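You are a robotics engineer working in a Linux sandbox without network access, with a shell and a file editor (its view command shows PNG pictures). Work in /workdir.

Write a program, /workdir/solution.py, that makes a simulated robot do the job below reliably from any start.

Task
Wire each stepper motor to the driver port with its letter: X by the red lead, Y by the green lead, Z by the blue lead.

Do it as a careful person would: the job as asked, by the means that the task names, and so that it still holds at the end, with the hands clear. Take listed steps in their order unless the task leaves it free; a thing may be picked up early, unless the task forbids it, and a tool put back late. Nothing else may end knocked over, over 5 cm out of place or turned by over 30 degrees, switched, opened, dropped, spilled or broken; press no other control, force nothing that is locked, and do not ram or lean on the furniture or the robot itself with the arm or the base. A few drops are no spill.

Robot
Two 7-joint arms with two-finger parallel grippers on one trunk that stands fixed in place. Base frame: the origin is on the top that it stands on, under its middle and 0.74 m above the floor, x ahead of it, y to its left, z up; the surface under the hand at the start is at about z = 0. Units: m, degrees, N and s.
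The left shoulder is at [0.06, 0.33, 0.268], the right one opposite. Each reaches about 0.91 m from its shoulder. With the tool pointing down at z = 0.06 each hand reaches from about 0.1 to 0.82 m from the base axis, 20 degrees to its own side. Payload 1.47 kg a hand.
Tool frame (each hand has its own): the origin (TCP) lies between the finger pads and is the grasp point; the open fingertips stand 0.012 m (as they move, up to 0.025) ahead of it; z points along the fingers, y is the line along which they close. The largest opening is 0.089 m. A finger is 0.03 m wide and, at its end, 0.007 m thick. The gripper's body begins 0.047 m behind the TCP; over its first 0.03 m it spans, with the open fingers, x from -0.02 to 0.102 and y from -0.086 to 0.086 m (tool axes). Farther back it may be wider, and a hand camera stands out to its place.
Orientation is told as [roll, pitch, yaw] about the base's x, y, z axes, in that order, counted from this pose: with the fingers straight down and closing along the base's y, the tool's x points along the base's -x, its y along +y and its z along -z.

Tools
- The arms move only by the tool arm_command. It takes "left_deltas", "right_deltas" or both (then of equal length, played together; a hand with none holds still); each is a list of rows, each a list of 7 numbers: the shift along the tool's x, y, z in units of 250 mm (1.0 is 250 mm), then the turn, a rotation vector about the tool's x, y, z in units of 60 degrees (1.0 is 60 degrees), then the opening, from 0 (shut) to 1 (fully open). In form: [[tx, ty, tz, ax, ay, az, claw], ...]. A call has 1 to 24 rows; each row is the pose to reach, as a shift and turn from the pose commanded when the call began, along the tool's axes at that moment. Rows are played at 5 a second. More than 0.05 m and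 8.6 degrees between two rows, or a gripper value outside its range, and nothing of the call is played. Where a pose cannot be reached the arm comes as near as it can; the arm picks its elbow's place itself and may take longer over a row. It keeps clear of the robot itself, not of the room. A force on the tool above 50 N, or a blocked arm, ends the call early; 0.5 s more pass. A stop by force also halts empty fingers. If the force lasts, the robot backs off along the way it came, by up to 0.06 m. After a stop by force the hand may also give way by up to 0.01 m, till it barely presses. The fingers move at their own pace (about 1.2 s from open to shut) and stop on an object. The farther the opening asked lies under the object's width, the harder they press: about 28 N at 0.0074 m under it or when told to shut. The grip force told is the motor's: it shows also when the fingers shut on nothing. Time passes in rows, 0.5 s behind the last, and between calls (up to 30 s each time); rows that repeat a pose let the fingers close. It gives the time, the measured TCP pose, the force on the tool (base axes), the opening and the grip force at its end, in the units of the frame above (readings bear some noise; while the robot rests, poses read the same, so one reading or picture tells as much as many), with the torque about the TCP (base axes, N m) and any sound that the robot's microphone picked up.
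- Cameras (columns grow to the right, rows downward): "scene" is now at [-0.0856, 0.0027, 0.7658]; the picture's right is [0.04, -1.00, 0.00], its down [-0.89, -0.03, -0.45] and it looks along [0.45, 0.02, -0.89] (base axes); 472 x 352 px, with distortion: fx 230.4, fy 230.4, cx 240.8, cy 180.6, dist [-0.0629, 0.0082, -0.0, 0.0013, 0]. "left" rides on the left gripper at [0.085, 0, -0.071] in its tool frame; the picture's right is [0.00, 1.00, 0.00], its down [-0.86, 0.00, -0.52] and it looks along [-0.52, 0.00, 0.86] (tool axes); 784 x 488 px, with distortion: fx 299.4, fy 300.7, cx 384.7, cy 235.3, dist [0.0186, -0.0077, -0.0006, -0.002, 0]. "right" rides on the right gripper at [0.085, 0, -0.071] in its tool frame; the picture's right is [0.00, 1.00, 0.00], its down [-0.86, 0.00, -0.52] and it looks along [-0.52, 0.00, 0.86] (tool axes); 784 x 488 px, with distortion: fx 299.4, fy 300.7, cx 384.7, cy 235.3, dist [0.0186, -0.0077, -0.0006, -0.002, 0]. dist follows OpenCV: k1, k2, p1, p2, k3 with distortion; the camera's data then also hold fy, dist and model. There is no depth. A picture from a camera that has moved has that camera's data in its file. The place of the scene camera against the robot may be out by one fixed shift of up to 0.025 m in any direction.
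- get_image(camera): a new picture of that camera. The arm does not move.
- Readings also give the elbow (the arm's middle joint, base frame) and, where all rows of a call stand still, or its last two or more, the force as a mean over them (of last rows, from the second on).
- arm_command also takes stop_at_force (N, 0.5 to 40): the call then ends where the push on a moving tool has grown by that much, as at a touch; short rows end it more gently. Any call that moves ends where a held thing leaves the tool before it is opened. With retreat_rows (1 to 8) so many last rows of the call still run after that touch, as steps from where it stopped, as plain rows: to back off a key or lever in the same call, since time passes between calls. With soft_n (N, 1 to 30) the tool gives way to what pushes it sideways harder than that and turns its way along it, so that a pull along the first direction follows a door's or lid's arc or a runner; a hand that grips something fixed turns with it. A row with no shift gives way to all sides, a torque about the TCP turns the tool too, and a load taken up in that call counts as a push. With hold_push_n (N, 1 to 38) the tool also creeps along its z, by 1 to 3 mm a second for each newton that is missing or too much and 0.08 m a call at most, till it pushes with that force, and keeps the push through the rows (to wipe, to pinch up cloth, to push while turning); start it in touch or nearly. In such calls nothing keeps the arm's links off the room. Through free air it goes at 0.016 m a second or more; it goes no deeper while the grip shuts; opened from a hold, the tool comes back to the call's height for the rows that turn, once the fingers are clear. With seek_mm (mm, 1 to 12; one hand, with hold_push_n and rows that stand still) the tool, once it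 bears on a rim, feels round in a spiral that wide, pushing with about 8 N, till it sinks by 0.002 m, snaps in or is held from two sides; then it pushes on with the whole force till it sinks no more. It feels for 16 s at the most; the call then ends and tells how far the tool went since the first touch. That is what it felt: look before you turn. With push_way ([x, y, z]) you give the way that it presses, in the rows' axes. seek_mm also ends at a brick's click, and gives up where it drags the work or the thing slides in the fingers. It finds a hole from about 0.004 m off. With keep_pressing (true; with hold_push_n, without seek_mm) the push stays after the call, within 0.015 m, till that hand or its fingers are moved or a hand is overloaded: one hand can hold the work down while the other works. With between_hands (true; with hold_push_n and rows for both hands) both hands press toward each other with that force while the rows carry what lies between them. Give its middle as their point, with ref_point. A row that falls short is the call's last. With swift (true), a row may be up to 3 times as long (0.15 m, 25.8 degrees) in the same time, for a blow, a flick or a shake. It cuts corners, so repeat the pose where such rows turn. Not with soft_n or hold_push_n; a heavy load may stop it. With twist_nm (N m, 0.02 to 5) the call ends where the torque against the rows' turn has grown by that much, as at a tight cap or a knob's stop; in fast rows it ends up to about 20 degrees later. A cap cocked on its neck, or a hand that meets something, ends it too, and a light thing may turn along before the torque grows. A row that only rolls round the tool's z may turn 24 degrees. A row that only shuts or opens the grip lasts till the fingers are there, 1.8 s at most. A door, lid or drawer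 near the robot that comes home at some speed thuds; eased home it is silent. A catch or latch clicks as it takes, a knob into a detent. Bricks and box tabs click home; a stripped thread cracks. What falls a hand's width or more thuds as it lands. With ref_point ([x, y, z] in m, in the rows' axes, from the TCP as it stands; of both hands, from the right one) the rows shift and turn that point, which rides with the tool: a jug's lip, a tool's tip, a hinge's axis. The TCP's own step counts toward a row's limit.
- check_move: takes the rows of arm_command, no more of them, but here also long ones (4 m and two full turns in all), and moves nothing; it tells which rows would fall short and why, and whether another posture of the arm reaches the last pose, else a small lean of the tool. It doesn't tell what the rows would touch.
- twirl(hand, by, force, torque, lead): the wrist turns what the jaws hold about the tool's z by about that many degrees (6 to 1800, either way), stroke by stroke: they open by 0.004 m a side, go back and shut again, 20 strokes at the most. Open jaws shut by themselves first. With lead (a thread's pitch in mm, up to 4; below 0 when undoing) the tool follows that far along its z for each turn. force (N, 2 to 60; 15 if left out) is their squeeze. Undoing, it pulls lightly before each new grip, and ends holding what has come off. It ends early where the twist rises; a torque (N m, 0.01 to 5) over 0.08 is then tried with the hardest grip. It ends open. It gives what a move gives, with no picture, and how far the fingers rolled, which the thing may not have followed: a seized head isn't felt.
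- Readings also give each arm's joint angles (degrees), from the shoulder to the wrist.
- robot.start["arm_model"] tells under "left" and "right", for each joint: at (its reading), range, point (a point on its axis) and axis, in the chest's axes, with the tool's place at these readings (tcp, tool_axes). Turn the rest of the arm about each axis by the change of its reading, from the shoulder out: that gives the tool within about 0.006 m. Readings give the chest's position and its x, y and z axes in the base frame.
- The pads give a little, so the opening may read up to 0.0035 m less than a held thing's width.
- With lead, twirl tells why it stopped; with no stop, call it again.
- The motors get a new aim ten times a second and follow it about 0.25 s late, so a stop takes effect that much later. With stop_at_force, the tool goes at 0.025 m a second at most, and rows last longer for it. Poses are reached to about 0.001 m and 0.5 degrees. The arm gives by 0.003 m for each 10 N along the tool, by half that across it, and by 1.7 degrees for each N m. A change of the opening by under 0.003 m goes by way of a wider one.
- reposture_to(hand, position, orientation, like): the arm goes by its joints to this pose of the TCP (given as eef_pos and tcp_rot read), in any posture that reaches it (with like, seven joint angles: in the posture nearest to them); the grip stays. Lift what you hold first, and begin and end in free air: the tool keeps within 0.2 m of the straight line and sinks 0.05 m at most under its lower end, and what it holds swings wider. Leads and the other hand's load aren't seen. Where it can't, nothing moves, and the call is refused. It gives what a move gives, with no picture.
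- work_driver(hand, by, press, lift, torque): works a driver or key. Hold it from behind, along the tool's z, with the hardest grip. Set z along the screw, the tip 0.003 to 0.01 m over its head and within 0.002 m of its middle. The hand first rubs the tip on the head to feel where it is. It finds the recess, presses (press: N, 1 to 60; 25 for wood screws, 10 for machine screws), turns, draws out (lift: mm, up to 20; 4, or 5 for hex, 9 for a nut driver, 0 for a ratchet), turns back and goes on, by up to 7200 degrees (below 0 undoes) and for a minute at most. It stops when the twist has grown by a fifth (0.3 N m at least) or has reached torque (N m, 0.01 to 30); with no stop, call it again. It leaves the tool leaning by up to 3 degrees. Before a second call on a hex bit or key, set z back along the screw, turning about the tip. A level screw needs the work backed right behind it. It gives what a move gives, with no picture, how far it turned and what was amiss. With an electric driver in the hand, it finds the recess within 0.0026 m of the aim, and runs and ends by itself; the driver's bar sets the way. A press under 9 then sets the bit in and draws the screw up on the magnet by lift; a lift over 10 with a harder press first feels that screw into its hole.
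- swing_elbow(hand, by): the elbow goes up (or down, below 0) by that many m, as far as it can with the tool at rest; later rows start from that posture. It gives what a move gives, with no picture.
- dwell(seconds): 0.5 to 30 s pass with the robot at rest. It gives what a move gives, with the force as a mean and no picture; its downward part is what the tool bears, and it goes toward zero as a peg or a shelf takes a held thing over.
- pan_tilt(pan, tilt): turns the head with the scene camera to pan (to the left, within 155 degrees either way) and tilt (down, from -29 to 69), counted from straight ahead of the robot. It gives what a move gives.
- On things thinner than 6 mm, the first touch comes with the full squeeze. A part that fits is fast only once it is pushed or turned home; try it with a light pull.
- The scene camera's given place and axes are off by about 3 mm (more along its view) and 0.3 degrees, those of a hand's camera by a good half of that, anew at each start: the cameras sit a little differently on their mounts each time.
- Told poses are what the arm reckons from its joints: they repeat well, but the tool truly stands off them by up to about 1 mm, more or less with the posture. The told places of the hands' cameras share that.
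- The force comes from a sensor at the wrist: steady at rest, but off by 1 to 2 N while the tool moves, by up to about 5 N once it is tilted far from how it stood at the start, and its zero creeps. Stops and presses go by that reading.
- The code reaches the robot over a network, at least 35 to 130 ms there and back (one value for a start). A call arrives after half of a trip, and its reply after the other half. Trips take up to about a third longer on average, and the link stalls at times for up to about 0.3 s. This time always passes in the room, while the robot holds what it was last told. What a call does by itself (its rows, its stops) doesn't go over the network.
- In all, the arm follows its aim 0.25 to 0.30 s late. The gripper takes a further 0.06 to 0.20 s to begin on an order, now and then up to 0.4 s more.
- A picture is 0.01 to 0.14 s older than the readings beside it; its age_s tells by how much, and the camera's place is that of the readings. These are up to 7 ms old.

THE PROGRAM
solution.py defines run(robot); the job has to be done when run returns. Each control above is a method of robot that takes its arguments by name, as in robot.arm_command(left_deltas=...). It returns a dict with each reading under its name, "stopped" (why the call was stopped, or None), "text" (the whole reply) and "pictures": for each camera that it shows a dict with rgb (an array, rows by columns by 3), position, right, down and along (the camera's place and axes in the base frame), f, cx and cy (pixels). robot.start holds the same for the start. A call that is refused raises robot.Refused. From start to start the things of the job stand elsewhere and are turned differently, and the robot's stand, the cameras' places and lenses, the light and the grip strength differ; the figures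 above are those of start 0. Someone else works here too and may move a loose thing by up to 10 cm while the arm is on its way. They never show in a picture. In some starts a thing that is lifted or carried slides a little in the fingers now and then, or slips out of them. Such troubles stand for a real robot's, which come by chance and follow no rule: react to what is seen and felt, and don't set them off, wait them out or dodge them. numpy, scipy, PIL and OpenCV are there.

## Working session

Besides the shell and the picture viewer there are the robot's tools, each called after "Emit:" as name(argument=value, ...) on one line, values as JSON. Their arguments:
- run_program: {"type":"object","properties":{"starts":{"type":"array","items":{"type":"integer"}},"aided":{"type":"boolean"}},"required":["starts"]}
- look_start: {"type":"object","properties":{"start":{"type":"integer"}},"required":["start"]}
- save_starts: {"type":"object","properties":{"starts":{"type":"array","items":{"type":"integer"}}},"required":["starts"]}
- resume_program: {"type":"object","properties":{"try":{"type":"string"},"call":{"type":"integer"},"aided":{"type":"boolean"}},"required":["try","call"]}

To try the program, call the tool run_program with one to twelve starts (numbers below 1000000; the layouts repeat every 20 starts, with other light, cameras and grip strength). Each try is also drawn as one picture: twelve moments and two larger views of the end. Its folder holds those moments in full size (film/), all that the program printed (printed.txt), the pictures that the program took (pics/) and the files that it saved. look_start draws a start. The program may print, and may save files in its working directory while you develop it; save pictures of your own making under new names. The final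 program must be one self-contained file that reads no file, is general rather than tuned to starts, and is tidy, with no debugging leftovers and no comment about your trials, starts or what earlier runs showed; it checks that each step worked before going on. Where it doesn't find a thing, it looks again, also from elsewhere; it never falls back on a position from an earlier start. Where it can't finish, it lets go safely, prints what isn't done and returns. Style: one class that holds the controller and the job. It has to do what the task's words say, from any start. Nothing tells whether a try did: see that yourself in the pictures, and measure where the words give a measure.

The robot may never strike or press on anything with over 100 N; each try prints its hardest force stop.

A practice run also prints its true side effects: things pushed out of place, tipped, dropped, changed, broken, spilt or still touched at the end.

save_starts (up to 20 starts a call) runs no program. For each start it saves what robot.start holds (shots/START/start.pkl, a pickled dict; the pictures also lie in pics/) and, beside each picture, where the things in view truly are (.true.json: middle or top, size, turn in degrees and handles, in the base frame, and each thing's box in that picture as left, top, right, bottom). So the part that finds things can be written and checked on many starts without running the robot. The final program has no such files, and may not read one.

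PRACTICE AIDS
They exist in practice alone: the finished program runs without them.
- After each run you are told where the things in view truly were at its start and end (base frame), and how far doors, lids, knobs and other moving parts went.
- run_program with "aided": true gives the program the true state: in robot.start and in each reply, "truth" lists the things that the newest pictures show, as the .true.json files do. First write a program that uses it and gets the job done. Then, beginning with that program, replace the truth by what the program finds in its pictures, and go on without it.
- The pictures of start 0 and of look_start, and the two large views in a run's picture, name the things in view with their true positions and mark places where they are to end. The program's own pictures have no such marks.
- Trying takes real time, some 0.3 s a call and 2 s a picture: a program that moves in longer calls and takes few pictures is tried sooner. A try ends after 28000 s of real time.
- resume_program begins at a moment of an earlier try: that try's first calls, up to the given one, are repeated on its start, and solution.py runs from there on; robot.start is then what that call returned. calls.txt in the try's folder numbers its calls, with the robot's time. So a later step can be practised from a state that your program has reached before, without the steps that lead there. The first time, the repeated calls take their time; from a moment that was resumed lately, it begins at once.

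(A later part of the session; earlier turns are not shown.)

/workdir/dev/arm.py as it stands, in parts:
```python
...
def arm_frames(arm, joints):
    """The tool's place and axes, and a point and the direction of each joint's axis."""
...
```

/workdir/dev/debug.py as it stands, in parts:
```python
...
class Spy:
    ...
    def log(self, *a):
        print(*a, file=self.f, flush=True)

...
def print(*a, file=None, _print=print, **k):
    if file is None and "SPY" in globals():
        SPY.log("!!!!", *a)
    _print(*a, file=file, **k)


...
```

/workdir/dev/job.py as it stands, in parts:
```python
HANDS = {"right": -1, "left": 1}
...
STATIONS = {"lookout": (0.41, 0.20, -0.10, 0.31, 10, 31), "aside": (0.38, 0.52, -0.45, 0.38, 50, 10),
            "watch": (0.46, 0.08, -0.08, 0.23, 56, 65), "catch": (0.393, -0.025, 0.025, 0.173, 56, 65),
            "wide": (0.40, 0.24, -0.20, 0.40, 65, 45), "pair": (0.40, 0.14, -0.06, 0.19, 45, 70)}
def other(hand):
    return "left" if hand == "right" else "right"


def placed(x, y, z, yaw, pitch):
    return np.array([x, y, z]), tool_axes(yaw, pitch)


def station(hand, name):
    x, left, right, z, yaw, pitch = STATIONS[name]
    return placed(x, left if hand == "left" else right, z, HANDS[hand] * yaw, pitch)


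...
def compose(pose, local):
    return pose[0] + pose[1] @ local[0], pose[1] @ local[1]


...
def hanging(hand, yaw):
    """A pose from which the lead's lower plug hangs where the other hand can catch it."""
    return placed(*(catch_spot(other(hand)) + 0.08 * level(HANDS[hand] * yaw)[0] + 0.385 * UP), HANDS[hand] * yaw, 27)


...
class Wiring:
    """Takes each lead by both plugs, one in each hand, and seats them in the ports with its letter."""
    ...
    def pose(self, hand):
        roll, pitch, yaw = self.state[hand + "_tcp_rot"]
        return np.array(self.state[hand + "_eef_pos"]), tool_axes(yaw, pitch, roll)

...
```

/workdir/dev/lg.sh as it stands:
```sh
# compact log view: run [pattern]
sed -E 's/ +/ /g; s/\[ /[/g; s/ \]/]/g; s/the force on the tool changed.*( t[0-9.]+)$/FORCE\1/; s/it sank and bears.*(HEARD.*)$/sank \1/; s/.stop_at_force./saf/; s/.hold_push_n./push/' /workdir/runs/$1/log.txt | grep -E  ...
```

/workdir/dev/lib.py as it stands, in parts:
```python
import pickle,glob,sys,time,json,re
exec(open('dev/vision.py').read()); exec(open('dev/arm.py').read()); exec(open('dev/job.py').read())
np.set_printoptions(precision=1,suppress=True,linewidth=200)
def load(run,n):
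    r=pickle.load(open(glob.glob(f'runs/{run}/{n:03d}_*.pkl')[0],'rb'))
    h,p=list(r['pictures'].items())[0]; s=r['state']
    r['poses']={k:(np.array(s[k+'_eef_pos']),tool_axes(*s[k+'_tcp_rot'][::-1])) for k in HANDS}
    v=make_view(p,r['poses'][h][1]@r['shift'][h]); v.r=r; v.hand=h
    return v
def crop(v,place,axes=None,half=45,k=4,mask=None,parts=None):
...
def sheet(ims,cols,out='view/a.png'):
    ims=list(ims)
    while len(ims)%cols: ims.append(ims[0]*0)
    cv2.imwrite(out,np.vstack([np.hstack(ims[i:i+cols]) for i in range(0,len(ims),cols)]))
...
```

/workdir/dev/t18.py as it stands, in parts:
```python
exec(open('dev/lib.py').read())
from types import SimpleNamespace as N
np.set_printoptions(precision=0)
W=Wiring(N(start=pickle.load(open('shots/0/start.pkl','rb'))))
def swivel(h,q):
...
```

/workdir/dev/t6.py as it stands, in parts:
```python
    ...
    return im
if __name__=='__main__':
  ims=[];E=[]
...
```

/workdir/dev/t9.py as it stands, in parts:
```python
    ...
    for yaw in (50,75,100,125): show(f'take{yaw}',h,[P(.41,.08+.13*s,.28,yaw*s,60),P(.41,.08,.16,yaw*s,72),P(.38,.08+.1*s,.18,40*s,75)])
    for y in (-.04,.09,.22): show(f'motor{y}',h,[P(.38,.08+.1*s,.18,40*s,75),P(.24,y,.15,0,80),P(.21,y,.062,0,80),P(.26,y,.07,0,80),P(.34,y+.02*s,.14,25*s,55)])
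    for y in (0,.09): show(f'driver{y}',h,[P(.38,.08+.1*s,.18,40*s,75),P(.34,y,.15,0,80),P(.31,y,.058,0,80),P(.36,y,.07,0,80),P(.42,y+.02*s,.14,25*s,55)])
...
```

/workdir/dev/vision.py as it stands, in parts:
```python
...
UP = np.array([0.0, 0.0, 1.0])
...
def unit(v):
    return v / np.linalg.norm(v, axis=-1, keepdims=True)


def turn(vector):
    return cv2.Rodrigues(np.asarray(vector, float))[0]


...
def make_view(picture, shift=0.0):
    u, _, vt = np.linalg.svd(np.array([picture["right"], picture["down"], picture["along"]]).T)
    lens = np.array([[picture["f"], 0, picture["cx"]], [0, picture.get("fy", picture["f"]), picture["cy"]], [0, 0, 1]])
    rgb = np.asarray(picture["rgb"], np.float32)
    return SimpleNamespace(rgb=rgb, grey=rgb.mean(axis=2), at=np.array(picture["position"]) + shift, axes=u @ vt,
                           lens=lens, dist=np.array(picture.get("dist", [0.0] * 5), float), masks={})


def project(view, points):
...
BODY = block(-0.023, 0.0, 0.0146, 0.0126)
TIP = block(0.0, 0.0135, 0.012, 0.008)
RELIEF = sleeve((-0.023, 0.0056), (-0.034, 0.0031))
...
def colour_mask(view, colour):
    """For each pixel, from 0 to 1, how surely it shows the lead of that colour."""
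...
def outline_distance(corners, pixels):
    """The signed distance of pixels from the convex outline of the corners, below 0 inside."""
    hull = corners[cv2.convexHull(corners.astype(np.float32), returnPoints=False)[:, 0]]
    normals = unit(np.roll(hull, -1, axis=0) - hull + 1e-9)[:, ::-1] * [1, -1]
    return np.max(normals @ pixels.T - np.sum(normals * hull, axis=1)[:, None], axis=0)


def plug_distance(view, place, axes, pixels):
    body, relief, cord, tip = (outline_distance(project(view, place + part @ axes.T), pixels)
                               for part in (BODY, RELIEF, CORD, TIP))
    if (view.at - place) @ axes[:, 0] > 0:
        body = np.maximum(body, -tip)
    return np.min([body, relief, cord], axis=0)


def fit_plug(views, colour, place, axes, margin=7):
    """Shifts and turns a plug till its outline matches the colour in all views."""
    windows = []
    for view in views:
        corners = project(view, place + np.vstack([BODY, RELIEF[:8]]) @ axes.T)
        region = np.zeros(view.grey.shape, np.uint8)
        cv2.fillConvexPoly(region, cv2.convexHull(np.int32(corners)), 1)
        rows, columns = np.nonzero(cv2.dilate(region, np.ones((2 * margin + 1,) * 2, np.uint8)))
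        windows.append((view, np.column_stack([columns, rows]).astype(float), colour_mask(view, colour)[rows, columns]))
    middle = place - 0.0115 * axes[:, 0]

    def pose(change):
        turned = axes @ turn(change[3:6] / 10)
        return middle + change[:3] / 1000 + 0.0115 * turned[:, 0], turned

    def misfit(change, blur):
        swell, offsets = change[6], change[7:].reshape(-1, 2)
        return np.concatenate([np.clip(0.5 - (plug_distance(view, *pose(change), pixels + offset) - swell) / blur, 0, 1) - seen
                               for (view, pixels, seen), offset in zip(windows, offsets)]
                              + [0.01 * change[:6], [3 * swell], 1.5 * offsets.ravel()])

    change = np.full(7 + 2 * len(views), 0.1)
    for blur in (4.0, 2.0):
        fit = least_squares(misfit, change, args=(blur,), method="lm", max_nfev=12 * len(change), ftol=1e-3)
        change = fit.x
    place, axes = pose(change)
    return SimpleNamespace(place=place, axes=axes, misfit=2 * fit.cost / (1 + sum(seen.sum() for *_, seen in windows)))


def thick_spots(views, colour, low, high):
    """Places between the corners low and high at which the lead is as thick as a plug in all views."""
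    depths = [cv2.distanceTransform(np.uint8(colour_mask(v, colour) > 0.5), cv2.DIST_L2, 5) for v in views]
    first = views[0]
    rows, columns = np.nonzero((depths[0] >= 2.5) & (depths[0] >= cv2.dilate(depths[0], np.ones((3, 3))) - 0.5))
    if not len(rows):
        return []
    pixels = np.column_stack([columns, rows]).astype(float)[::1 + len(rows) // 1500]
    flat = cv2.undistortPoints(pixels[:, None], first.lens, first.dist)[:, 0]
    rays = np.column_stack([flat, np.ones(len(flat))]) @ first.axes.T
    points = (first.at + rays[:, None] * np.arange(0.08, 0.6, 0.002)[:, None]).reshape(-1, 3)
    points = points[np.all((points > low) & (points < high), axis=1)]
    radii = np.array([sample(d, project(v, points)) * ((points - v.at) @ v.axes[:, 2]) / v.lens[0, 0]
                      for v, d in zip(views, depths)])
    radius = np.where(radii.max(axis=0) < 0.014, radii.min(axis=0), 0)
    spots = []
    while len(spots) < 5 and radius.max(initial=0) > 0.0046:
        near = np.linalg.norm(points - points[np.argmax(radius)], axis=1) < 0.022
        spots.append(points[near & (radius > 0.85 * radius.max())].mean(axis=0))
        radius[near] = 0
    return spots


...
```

```bash
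cd /workdir; cat > dev/t19.py <<'EOF'
exec(open('dev/lib.py').read())
from types import SimpleNamespace as N
np.set_printoptions(precision=0)
W=Wiring(N(start=pickle.load(open('shots/0/start.pkl','rb'))))
def solve(A,side,pose,q,psi,rounds=40):
    for _ in range(rounds):
        place,tool,P,ax=arm_frames(A,q)
        n=unit(P[5]-P[0]); up=unit(UP-n*n[2]); out=np.cross(up,n)*side
        t=np.cos(np.radians(psi))*out-np.sin(np.radians(psi))*up
        err=np.concatenate([pose[0]-place,0.3*cv2.Rodrigues(pose[1]@tool.T)[0][:,0],[-(P[3]-P[0])@t]])
        if np.linalg.norm(err)<0.002: return q
        J=np.vstack([np.cross(ax,place-P).T,0.3*ax.T,np.cross(ax,P[3]-P)@t*(np.arange(7)<3)])
        ch=J.T@np.linalg.solve(J@J.T+1e-4*np.eye(7),err)
        q=q+np.degrees(ch)*min(1,0.4/np.abs(ch).max())
    return None
def canon(h,pose,psi):
    A=W.arms[h]; off=pose[0]-A.points[0]; b=np.degrees(np.arctan2(off[1],off[0]))*A.axes[0,2]
    q=solve(A,HANDS[h],pose,np.array([b-70,45,70,110,0,80,0.]),psi)
    return None if q is None else (q+180)%360-180
if __name__=='__main__':
  for h,s in HANDS.items():
    P={n:station(h,n) for n in STATIONS}
    for y in (60,90,130,170,200,230): P[f'hang{y}']=hanging(h,y)
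    for y in (-0.05,0.09,0.23):
        P[f'motor{y}']=placed(0.2,y,0.067,0,65)
    for y in (0,0.1): P[f'drv{y}']=placed(0.3,y,0.056,0,80)
    for n,p in P.items():
        print(h[0],f'{n:10}',' | '.join(re.sub(' +',' ',str(canon(h,p,psi))) for psi in (30,45,60)))
EOF
python3 dev/t19.py
```

```text
r lookout    [ -39. 26. 77. 93. -1. 101. -128.] | [ -42. 38. 88. 93. -11. 102. -119.] | [ -41. 49. 96. 92. -20. 105. -110.]
r aside      [-144. 28. 136. 108. -12. 99. -135.] | [-128. 37. 129. 108. -20. 103. -125.] | [-117. 46. 127. 107. -27. 107. -116.]
r watch      [ -44. 34. 61. 109. 33. 78. -120.] | [ -52. 46. 74. 110. 20. 73. -111.] | [ -56. 59. 82. 111. 6. 70. -100.]
r catch      [ -33. 34. 62. 121. 41. 59. -124.] | [ -41. 47. 73. 123. 25. 52. -113.] | [ -46. 61. 80. 124. 6. 48. -100.]
r wide       [-113. 26. 123. 111. 22. 93. -101.] | [-101. 37. 119. 112. 13. 90. -91.] | [-92. 49. 118. 112. 3. 88. -81.]
r pair       [ -37. 37. 56. 113. 32. 81. -128.] | [ -46. 49. 69. 114. 20. 76. -118.] | [ -51. 62. 78. 115. 6. 73. -107.]
r hang60     [-51. 18. 88. 66. 10. 110. -80.] | [-50. 26. 98. 66. -0. 110. -73.] | [-46. 35. 106. 66. -10. 110. -66.]
r hang90     [-107. 25. 143. 92. 7. 92. -52.] | [-90. 32. 136. 92. -4. 92. -43.] | [-76. 40. 134. 91. -14. 94. -35.]
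r hang130    [-108. 38. 162. 106. -13. 82. 3.] | [-92. 42. 155. 106. -23. 86. 11.] | [-77. 46. 151. 105. -32. 91. 19.]
r hang170    [-73. 31. 155. 97. -39. 100. 64.] | [-56. 36. 148. 96. -47. 107. 70.] | [-41. 42. 145. 95. -56. 115. 75.]
r hang200    [-33. 19. 124. 78. -46. 117. 93.] | [-19. 27. 122. 76. -55. 124. 99.] | [ -9. 35. 124. 75. -64. 132. 103.]
r hang230    [ 44. 25. 50. 39. -53. 136. 109.] | [ 40. 29. 67. 37. -65. 140. 112.] | [ 38. 34. 84. 36. -78. 145. 113.]
r motor-0.05 [ -9. 41. 49. 124. 12. 78. -142.] | [ -21. 54. 61. 125. -1. 77. -130.] | [ -28. 67. 68. 124. -14. 79. -118.]
r motor0.09  [ 16. 51. 40. 102. 20. 80. -135.] | [ 5. 60. 54. 102. 7. 77. -125.] | [ -2. 71. 65. 102. -7. 77. -114.]
r motor0.23  [ 38. 68. 33. 64. 24. 90. -126.] | [ 31. 73. 48. 64. 11. 87. -119.] | [ 26. 80. 61. 64. -3. 87. -112.]
r drv0       [ 8. 64. 33. 83. 16. 105. -141.] | [ -1. 72. 47. 84. 6. 103. -132.] | [ -8. 81. 59. 84. -5. 103. -123.]
r drv0.1     [ 23. 75. 32. 60. 22. 110. -134.] | [ 16. 80. 45. 60. 12. 108. -127.] | [ 11. 86. 58. 61. 0. 107. -120.]
l lookout    [ -63. 25. 90. 100. -5. 105. -138.] | [ -62. 37. 96. 99. -13. 106. -128.] | [ -59. 49. 102. 99. -21. 110. -119.]
l aside      [-141. 25. 125. 102. -14. 100. -144.] | [-128. 34. 120. 101. -22. 104. -135.] | [-118. 45. 120. 100. -30. 109. -126.]
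l watch      [ -44. 34. 61. 109. 33. 78. -120.] | [ -52. 46. 74. 111. 20. 73. -111.] | [ -56. 59. 82. 111. 6. 70. -100.]
l catch      [ -33. 34. 62. 121. 41. 59. -124.] | [ -42. 47. 73. 123. 25. 52. -113.] | [ -46. 61. 80. 124. 6. 48. -100.]
l wide       [-117. 26. 121. 109. 22. 98. -105.] | [-105. 37. 117. 110. 13. 94. -95.] | [-97. 48. 117. 110. 3. 93. -85.]
l pair       [ -48. 36. 58. 114. 26. 88. -131.] | [ -57. 49. 70. 115. 15. 84. -121.] | [ -62. 62. 78. 116. 4. 81. -110.]
l hang60     [-51. 18. 88. 66. 10. 110. -80.] | [-50. 26. 98. 66. -0. 110. -73.] | [-47. 35. 106. 66. -10. 110. -66.]
l hang90     [-107. 25. 143. 92. 7. 92. -52.] | [-90. 32. 137. 92. -4. 92. -43.] | [-76. 40. 134. 92. -14. 94. -35.]
l hang130    [-108. 38. 162. 106. -13. 82. 3.] | [-92. 42. 155. 106. -23. 86. 11.] | [-78. 46. 151. 105. -32. 91. 19.]
l hang170    [-73. 31. 155. 97. -39. 100. 64.] | [-56. 36. 149. 96. -47. 107. 70.] | [-41. 42. 146. 95. -56. 115. 75.]
l hang200    [-33. 19. 124. 78. -46. 117. 94.] | [-19. 27. 122. 76. -55. 124. 99.] | [ -9. 35. 124. 75. -64. 132. 103.]
l hang230    [ 44. 25. 50. 39. -53. 136. 109.] | [ 40. 29. 67. 37. -64. 140. 112.] | [ 38. 34. 84. 36. -78. 145. 113.]
l motor-0.05 [ 9. 47. 42. 109. 18. 79. -137.] | [ -3. 58. 56. 110. 5. 76. -126.] | [ -10. 70. 66. 110. -9. 77. -115.]
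l motor0.09  [ -17. 40. 51. 129. 8. 79. -143.] | [ -29. 52. 62. 129. -4. 78. -131.] | [ -36. 66. 69. 129. -16. 81. -119.]
l motor0.23  [ -45. 36. 58. 140. -7. 84. -150.] | [ -56. 49. 67. 139. -17. 87. -138.] | [ -62. 64. 72. 138. -26. 93. -126.]
l drv0       [ 8. 64. 33. 83. 16. 105. -141.] | [ -1. 71. 47. 84. 6. 103. -132.] | [ -8. 80. 59. 84. -5. 103. -123.]
l drv0.1     [ -6. 58. 35. 97. 8. 104. -146.] | [ -16. 67. 49. 97. -1. 103. -136.] | [ -24. 77. 60. 97. -10. 104. -126.]
```

```bash
cd /workdir; python3 - <<'EOF'
import re
s=open('dev/vision.py').read()
old=s[s.index('def fit_plug('):s.index('def thick_spots(')]
new='''def match_plug(views, colour, pose, freedoms, margin):
    """Varies pose(change) till the plug's outline matches the colour in all views."""
    windows = []
    place, axes = pose(np.zeros(freedoms))
    for view in views:
        corners = project(view, place + np.vstack([BODY, RELIEF[:8]]) @ axes.T)
        region = np.zeros(view.grey.shape, np.uint8)
        cv2.fillConvexPoly(region, cv2.convexHull(np.int32(corners)), 1)
        rows, columns = np.nonzero(cv2.dilate(region, np.ones((2 * margin + 1,) * 2, np.uint8)))
        windows.append((view, np.column_stack([columns, rows]).astype(float), colour_mask(view, colour)[rows, columns]))

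    def misfit(change, blur):
        plug, swell, offsets = pose(change[:freedoms]), change[freedoms], change[freedoms + 1:].reshape(-1, 2)
        return np.concatenate([np.clip(0.5 - (plug_distance(view, *plug, pixels + offset) - swell) / blur, 0, 1) - seen
                               for (view, pixels, seen), offset in zip(windows, offsets)]
                              + [0.01 * change[:freedoms], [3 * swell]]
                              + [view.trust * offset for view, offset in zip(views, offsets)])

    change = np.full(freedoms + 1 + 2 * len(views), 0.1)
    for blur in (4.0, 2.0):
        fit = least_squares(misfit, change, args=(blur,), method="lm", max_nfev=12 * len(change), ftol=1e-3)
        change = fit.x
    place, axes = pose(change[:freedoms])
    return SimpleNamespace(place=place, axes=axes, misfit=2 * fit.cost / (1 + sum(seen.sum() for *_, seen in windows)), change=change)


def fit_plug(views, colour, place, axes, margin=7):
    """A free plug's pose, from a guess."""
    def pose(change):
        turned = axes @ turn(change[3:] / 10)
        return place + change[:3] / 1000 + 0.0115 * (turned - axes)[:, 0], turned

    return match_plug(views, colour, pose, 6, margin)


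def fit_held_plug(views, colour, place, axes, margin=7):
    """The pose of a plug that can only slide and swing between the fingers, from a guess."""
    def pose(change):
        turned = axes @ turn([0, change[2] / 10, 0])
        return place + axes[:, ::2] @ change[:2] / 1000 + 0.0115 * (turned - axes)[:, 0], turned

    return match_plug(views, colour, pose, 3, margin)


'''
s=s.replace(old,new)
s=s.replace('''    return np.min([body, relief, cord], axis=0)
''','''    covers = [-outline_distance(project(view, cover), pixels) for cover in view.covers]
    return np.max([np.min([body, relief, cord], axis=0), *covers], axis=0)
''')
s=s.replace('float), masks={})','float), masks={}, covers=[], trust=1.5)')
open('dev/vision.py','w').write(s)
EOF
cat > dev/t20.py <<'EOF'
exec(open('dev/lib.py').read())
import os
def finger(pose,gap,side): return pose[0]+np.array(list(itertools.product((-0.015,0.015),(side*gap/2,side*(gap/2+0.0075)),(-0.03,0.0252))))@pose[1].T
ims=[]; res=[]
for run in sorted(glob.glob('runs/018_*')):
    run=run[5:]; L=open(f'runs/{run}/log.txt').read()
    ns=[int(n) for n in re.findall(r'approach PIC (\d+) right',L)]; seen=set()
    for n in ns:
        V={'right':load(run,n),'left':load(run,n+1)}; r=V['right'].r
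        for h,g in r['grips'].items():
            key=(h,tuple(np.round(g[0],5)))
            if key in seen: continue
            seen.add(key)
            pose=r['poses'][h]; p,R=compose(pose,g); gap=r['state'][h+'_finger_gap']
            T=min((t for t in r['truth'] if t['name'].endswith('plug')),key=lambda t:np.linalg.norm(t['centre']-p)); col=T['name'].split()[0]
            own,oth=V[h],V[other(h)]
            own.covers=[]; own.trust=3; oth.trust=float(sys.argv[1]); oth.covers=[finger(pose,gap,np.sign((oth.at-pose[0])@pose[1][:,1]))]
            t0=time.time()
            f=fit_held_plug([own,oth],col,p,R); f=fit_held_plug([own,oth],col,f.place,f.axes,4)
            e0=(T['centre']-(p-0.0047*R[:,0]))@pose[1]*1000; e1=(T['centre']-(f.place-0.0047*f.axes[:,0]))@pose[1]*1000
            tl=lambda R:np.degrees(np.arccos(abs(R[2,0])))
            print(run[-3:],n,h[0],col[0],'e0',e0,'e1',e1,f"tilt true {T['tilt']} bel {tl(R):.1f} fit {tl(f.axes):.1f} m{f.misfit:.3f} off",f.change[4:],f'{time.time()-t0:.1f}s')
            res.append([*e1,T['tilt']-tl(f.axes)])
            ims+= [crop(own,f.place,f.axes,60,2),crop(oth,f.place,f.axes,30,4)]
            c=project(oth,f.place-0.011*f.axes[:,0]); q=(project(oth,oth.covers[0])-c+30)*4
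            cv2.polylines(ims[-1],[np.int32(cv2.convexHull(q.astype(np.float32)))],True,(255,0,255),1)
res=np.array(res); print('median',np.median(res,0),'mad',np.median(np.abs(res-np.median(res,0)),0)*1.48)
sheet(ims[:40],8)
EOF
python3 dev/t20.py 0.7
```

```text
100 11 r g e0 [ 0.3  0.  -0.4] e1 [-1.7  0.   0.1] tilt true 15 bel 14.7 fit 14.5 m0.077 off [ 0.8  0.1  4.8 -1.8] 0.4s
100 11 l g e0 [12.4 -0.1 -8.3] e1 [ 0.4 -0.1  0.6] tilt true 6 bel 9.4 fit 4.2 m0.056 off [ 2.  -0.5  6.   2.1] 0.3s
100 20 r g e0 [ 0.8 -0.7 -1.4] e1 [-10.1  -0.7   3. ] tilt true 0 bel 0.3 fit 12.3 m0.159 off [ 1.3 -0.4 -4.2 -1. ] 0.3s
101 11 l b e0 [ 0.1 -0.2 -0.6] e1 [-2.1 -0.2  0.4] tilt true 15 bel 14.7 fit 14.9 m0.119 off [-2.5  0.1 -0.5 -1.4] 0.2s
101 11 r b e0 [ 1.2 -0.1  0.8] e1 [-11.6  -0.1   6.3] tilt true 0 bel 0.1 fit 12.3 m0.181 off [-0.2 -0.2 -1.3  1.7] 0.5s
101 29 r g e0 [-0.2 -0.2 -0.5] e1 [-0.7 -0.2  0.6] tilt true 16 bel 15.4 fit 15.9 m0.136 off [-0.6 -0.3 -2.3 -0.1] 0.2s
101 29 l g e0 [ 0.6 -0.3 -2.9] e1 [  4.1  -0.3 -10.2] tilt true 1 bel 0.4 fit 15.2 m0.334 off [-0.6  0.4 -0.5 -0.8] 0.4s
102 16 l b e0 [ 0.6  0.  -0. ] e1 [-3.2  0.   3.2] tilt true 17 bel 14.5 fit 23.2 m0.127 off [-2.9  0.1  0.6 -1.3] 0.9s
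102 16 r b e0 [ 1.  -0.1  1. ] e1 [-9.7 -0.1  4.1] tilt true 0 bel 0.2 fit 13.7 m0.178 off [-0.6 -0.2 -1.5 -1.1] 0.6s
102 24 r b e0 [ 0.8  0.2 -0.4] e1 [-8.3  0.2  2.2] tilt true 1 bel 0.1 fit 12.2 m0.187 off [-0.9 -0.2 -2.4 -1.6] 0.4s
102 45 r g e0 [ 1.  -0.  -0.9] e1 [-0.4 -0.   0.7] tilt true 22 bel 15.3 fit 22.2 m0.044 off [-0.4 -0.1 -3.1 -2. ] 0.3s
102 45 l g e0 [ 2.4 -0.2 -0.5] e1 [-4.5 -0.2 -0. ] tilt true 0 bel 0.2 fit 11.3 m0.201 off [-2.5 -0.3  0.3 -0.9] 0.4s
103 11 l b e0 [ 0.4 -0.3 -0.4] e1 [-2.6 -0.3  0.9] tilt true 19 bel 15.1 fit 19.4 m0.114 off [-2.   0.3 -3.4 -0.8] 0.3s
103 11 r b e0 [-1.   0.1  1.8] e1 [-4.8  0.1  0.1] tilt true 0 bel 0.2 fit 11.9 m0.211 off [-0.9  0.6 -4.2 -5. ] 0.4s
104 11 r b e0 [-1.2 -0.1  0.4] e1 [-1.3 -0.1  1.5] tilt true 23 bel 15.4 fit 25.2 m0.073 off [-1.1  0.2 -0.7  1.2] 0.6s
104 11 l b e0 [-0.8  0.  -1.9] e1 [-8.7  0.   2. ] tilt true 2 bel 0.3 fit 11.0 m0.139 off [-1.7  0.1 -3.8 -0.2] 0.7s
105 11 r b e0 [-1.1 -0.4  0.5] e1 [-2.3 -0.4  2.2] tilt true 16 bel 15.4 fit 19.2 m0.132 off [ 0.   0.1 -3.3 -1.4] 0.3s
105 11 l b e0 [ 2.5 -0.3 -1.2] e1 [-8.1 -0.3  1.7] tilt true 1 bel 0.3 fit 12.6 m0.126 off [-1.2 -0.4  6.4  0.1] 0.5s
106 11 r b e0 [ 0.4  0.1 -0.1] e1 [-1.9  0.1  2.1] tilt true 15 bel 15.0 fit 19.3 m0.205 off [-0.7  0.2 -1.5  0.2] 0.6s
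106 11 l b e0 [-0.1  0.3 -1.5] e1 [-9.2  0.3  1.9] tilt true 1 bel 0.3 fit 12.2 m0.145 off [-0.9 -0.1 -0.9  1.2] 0.8s
107 11 l b e0 [-2.4 -0.1  1.4] e1 [ 4.8 -0.1 -7.4] tilt true 18 bel 15.0 fit 4.2 m0.149 off [-0.7 -0.6 -5.9 11.3] 0.9s
107 11 r b e0 [-1.1 -0.4 -1.7] e1 [-9.3 -0.4  1.8] tilt true 0 bel 0.3 fit 14.2 m0.147 off [-0.1 -0.4 -5.9  1.5] 0.5s
108 13 l b e0 [-0.2 -0.5 -0.2] e1 [-2.3 -0.5  1. ] tilt true 19 bel 14.8 fit 20.4 m0.106 off [-2.2  0.3 -3.4 -0.4] 0.3s
108 13 r b e0 [-0.9 -0.4  0.3] e1 [-14.2  -0.4   3.4] tilt true 0 bel 0.1 fit 24.4 m0.159 off [-1.2 -0.2 -4.3  0.9] 0.5s
108 24 r b e0 [-0.6 -0.3 -0.3] e1 [ 0.1 -0.3 -7.8] tilt true 2 bel 0.1 fit 18.2 m0.331 off [-0.7  0.1 -1.4  0.3] 0.3s
108 42 l g e0 [ 1.6 -0.2 -1.1] e1 [-1.7 -0.2 -0.3] tilt true 15 bel 15.0 fit 14.5 m0.086 off [-2.8  0.4 -4.6 -0.8] 0.3s
108 42 r g e0 [-0.9  0.   1.4] e1 [-7.6  0.   2. ] tilt true 1 bel 0.4 fit 13.2 m0.198 off [-0.7  0.  -3.  -0.5] 0.5s
108 60 l r e0 [-1.1 -0.2 -0.4] e1 [-0.7 -0.2 -0.7] tilt true 16 bel 15.2 fit 13.7 m0.056 off [-1.8  0.2 -4.   0.1] 0.2s
108 60 r r e0 [-0.1  0.4  0.7] e1 [-0.7  0.4 -0.3] tilt true 1 bel 0.4 fit 5.5 m0.167 off [-1.2  0.2 -3.9  0.9] 0.2s
109 13 l b e0 [ 0.9  0.2 -0.4] e1 [-1.1  0.2  3.3] tilt true 23 bel 14.9 fit 29.0 m0.096 off [ 0.3  0.1  7.1 -4.5] 0.5s
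109 13 r b e0 [ 2.4  0.9 -0.8] e1 [-10.9   0.9   2. ] tilt true 1 bel 0.5 fit 22.9 m0.138 off [ 0.7 -0.1  0.   0.1] 0.6s
109 31 r g e0 [ 1.5  0.1 -0.6] e1 [-0.1  0.1  0.8] tilt true 20 bel 15.3 fit 21.2 m0.089 off [ 1.3 -0.1  2.2 -0.9] 0.3s
109 31 l g e0 [-0.1 -0.3  0.9] e1 [-3.5 -0.3 -0.6] tilt true 1 bel 0.2 fit 10.3 m0.172 off [ 0.4  0.4  2.3 -5.3] 0.3s
110 11 l b e0 [-0.2 -0.5 -0.4] e1 [-1.8 -0.5  0.9] tilt true 25 bel 15.2 fit 26.2 m0.077 off [-0.4  0.4 -1.6 -0.3] 0.3s
110 11 r b e0 [-0.7  0.   0.6] e1 [-8.8  0.   3.4] tilt true 2 bel 0.2 fit 12.3 m0.177 off [-0.6  0.  -2.1 -0.1] 0.4s
111 11 r b e0 [ 0.3 -0.2 -0.6] e1 [-1.9 -0.2  0.4] tilt true 16 bel 15.2 fit 16.4 m0.112 off [ 2.2  0.2  3.6 -0.7] 0.2s
111 11 l b e0 [-0.7 -0.4  0.9] e1 [-10.   -0.4   3.5] tilt true 1 bel 0.3 fit 12.6 m0.176 off [ 1.8 -0.3  3.4  0.4] 0.4s
median [-2.3 -0.1  1.  -6.2] mad [3.3 0.3 1.5 8.6]
```

View /workdir/view/a.png

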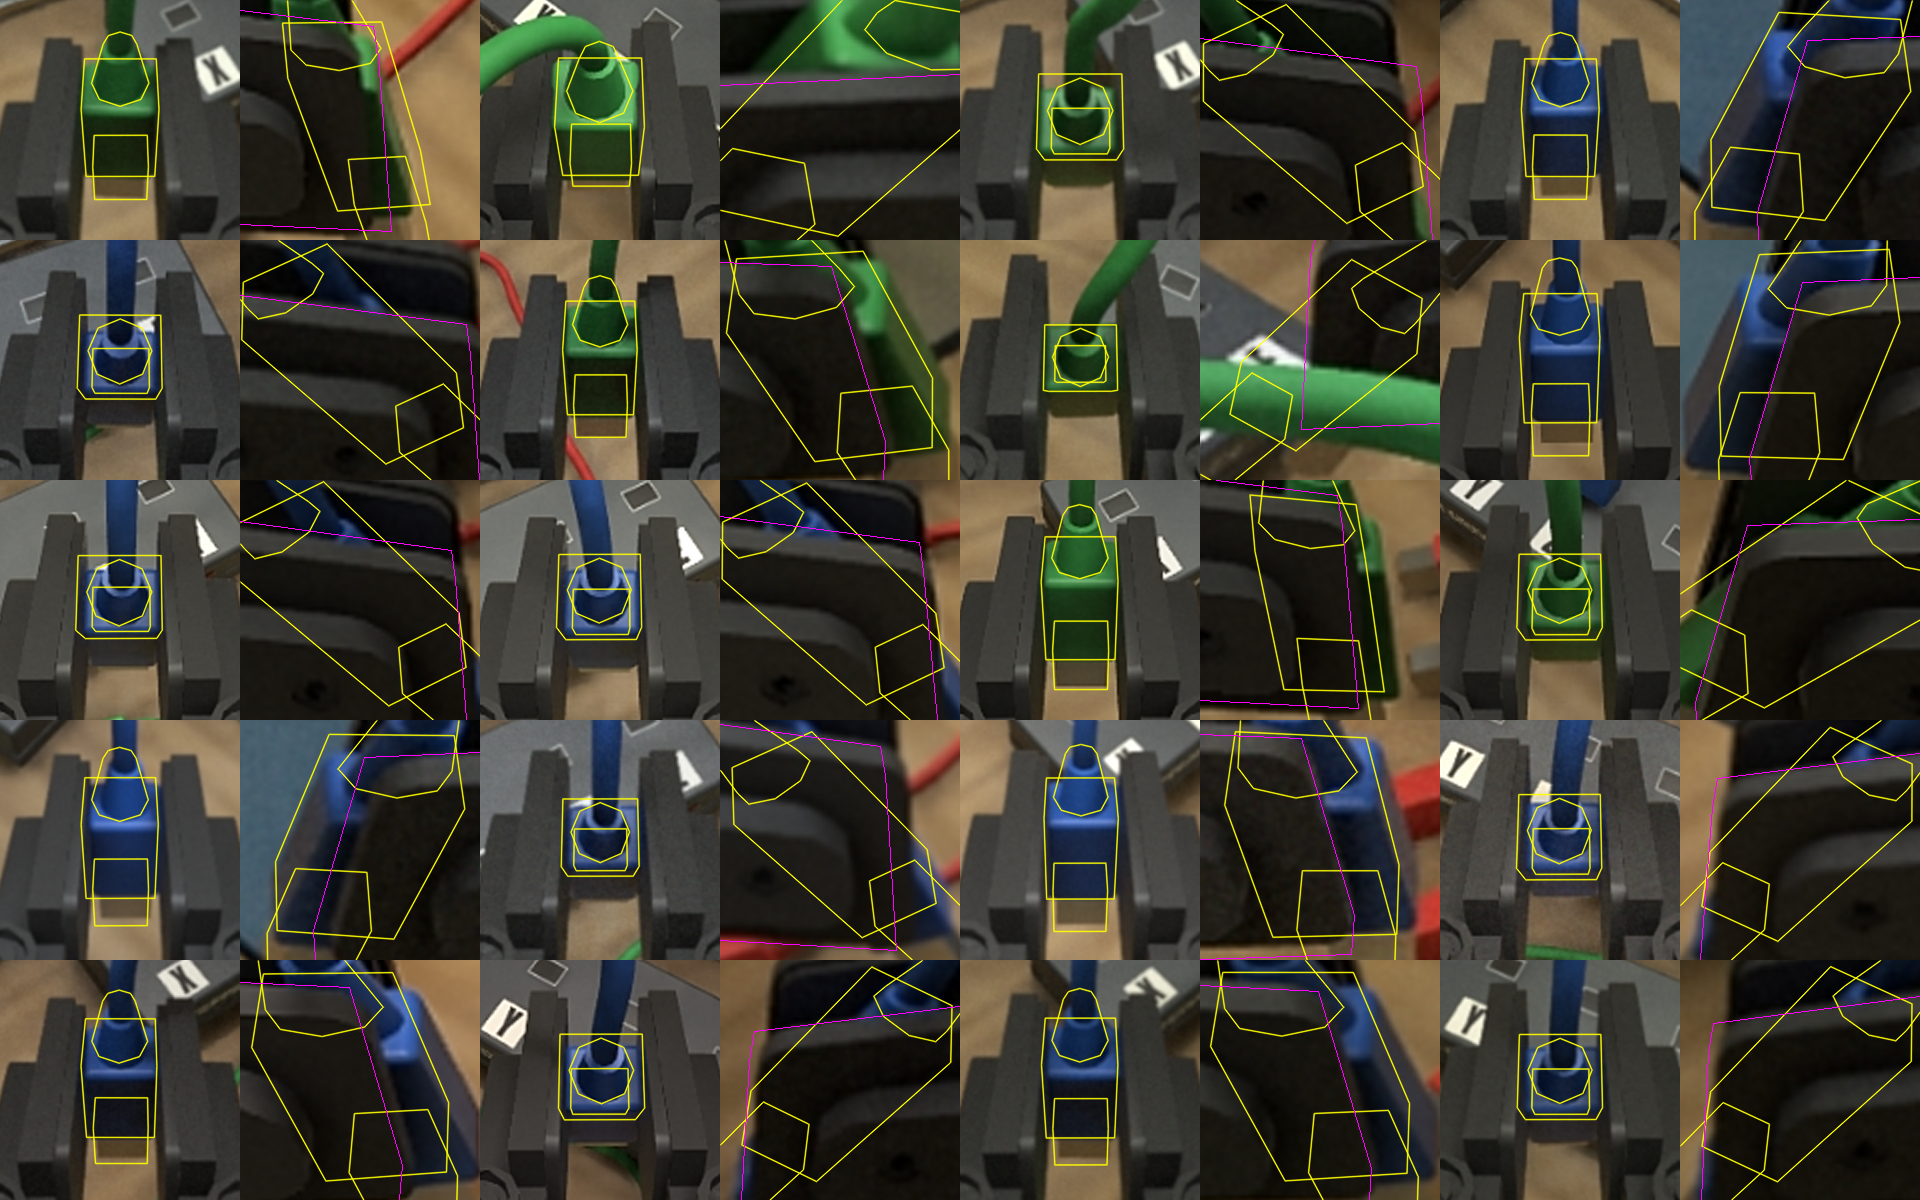

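```bash
cd /workdir; cat > dev/t21.py <<'EOF'
exec(open('dev/lib.py').read())
ims=[]; res=[]
for run in sorted(glob.glob('runs/018_*')):
    run=run[5:]; L=open(f'runs/{run}/log.txt').read()
    ns=[int(n) for n in re.findall(r'approach PIC (\d+) right',L)]; seen=set()
    for n in ns:
        V={'right':load(run,n),'left':load(run,n+1)}; r=V['right'].r
        for h,g in r['grips'].items():
            key=(h,tuple(np.round(g[0],5)))
            if key in seen: continue
            seen.add(key)
            pose=r['poses'][h]; p,R=compose(pose,g); gap=r['state'][h+'_finger_gap']
            T=min((t for t in r['truth'] if t['name'].endswith('plug')),key=lambda t:np.linalg.norm(t['centre']-p)); col=T['name'].split()[0]
            own=V[h]
            ims+= [crop(own,p,R,40,3,parts=[BODY,TIP]),crop(own,p,R,40,3,mask=col,parts=[BODY])]
sheet(ims[:48],8)
EOF
python3 dev/t21.py; sh dev/lg.sh 018_start102 '.' 220 | grep -B12 -A6 'slipped' | grep -v PIC
```

```text
14 pick>travel l [421.4 305.7 307.8] [0 -10 -18] F[-0.1 0. 0.] g31.8 j[77 -59 -48 131 -44 85 -154] t11.2
16 pick l [418.6 210.5 153.4] [0 -10 -18] F[0.1 0.1 0.1] g31.8 j[90 -49 -67 146 -56 59 -137] t13.2
19 pick l [461. 335. 155.2] [0 -10 -18] F[0.2 0.2 0.1] g31.8 j[78 -55 -73 141 -60 63 -156] t15.0
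22 pick l [412.2 307.6 77.] [0 -10 -18] F[0.2 0.1 0.] g31.8 j[78 -54 -82 153 -72 53 -146] t16.5
 find_plugs [442.4 299.7 6.4] a[94. -34. -1.5] w[34. 94. -0.2] m0.014
25 pick l [422.2 307.7 44.5] [0 -10 -20] F[0.2 0.2 0.] g31.8 j[84 -53 -91 151 -79 49 -145] t18.7
27 pick l [422.1 306.1 27.8] [0 -10 -20] F[0.1 0.3 0.1] g31.8 j[87 -53 -96 151 -83 47 -142] {saf: 6} t20.3
28 pick>close_on>set_fingers l [422.1 306.2 27.8] [0 -10 -20] F[0. 0.3 0.1] g14.7 j[87 -53 -96 151 -83 47 -142] t21.9
30 pick l [422.3 305.9 155.4] [0 -10 -19] F[0.4 0.8 0.4] g0.0 j[73 -56 -66 149 -59 63 -152] stopped in row 7 (left hand): the held thing left the tool; the commanded pose is now the t23.9
!!!! Setback: a plug slipped out of the fingers.
33 survey>travel r [410.4 -99.8 309.9] [0 31 -10] F[-0.1 -0.5 0.6] g88.9 j[43 10 -22 92 19 105 -149] t26.8
36 survey>travel l [409.5 200.1 310.5] [0 31 10] F[-0.4 -0.6 0.2] g0.0 j[117 -31 -85 99 -9 105 -132] t29.0
 find_row YZX [211.2 101.5 38.5] yaw -3.1 s0.96
 find_row YZX [213.4 102.1 38.5] yaw -3.1 s0.97
```

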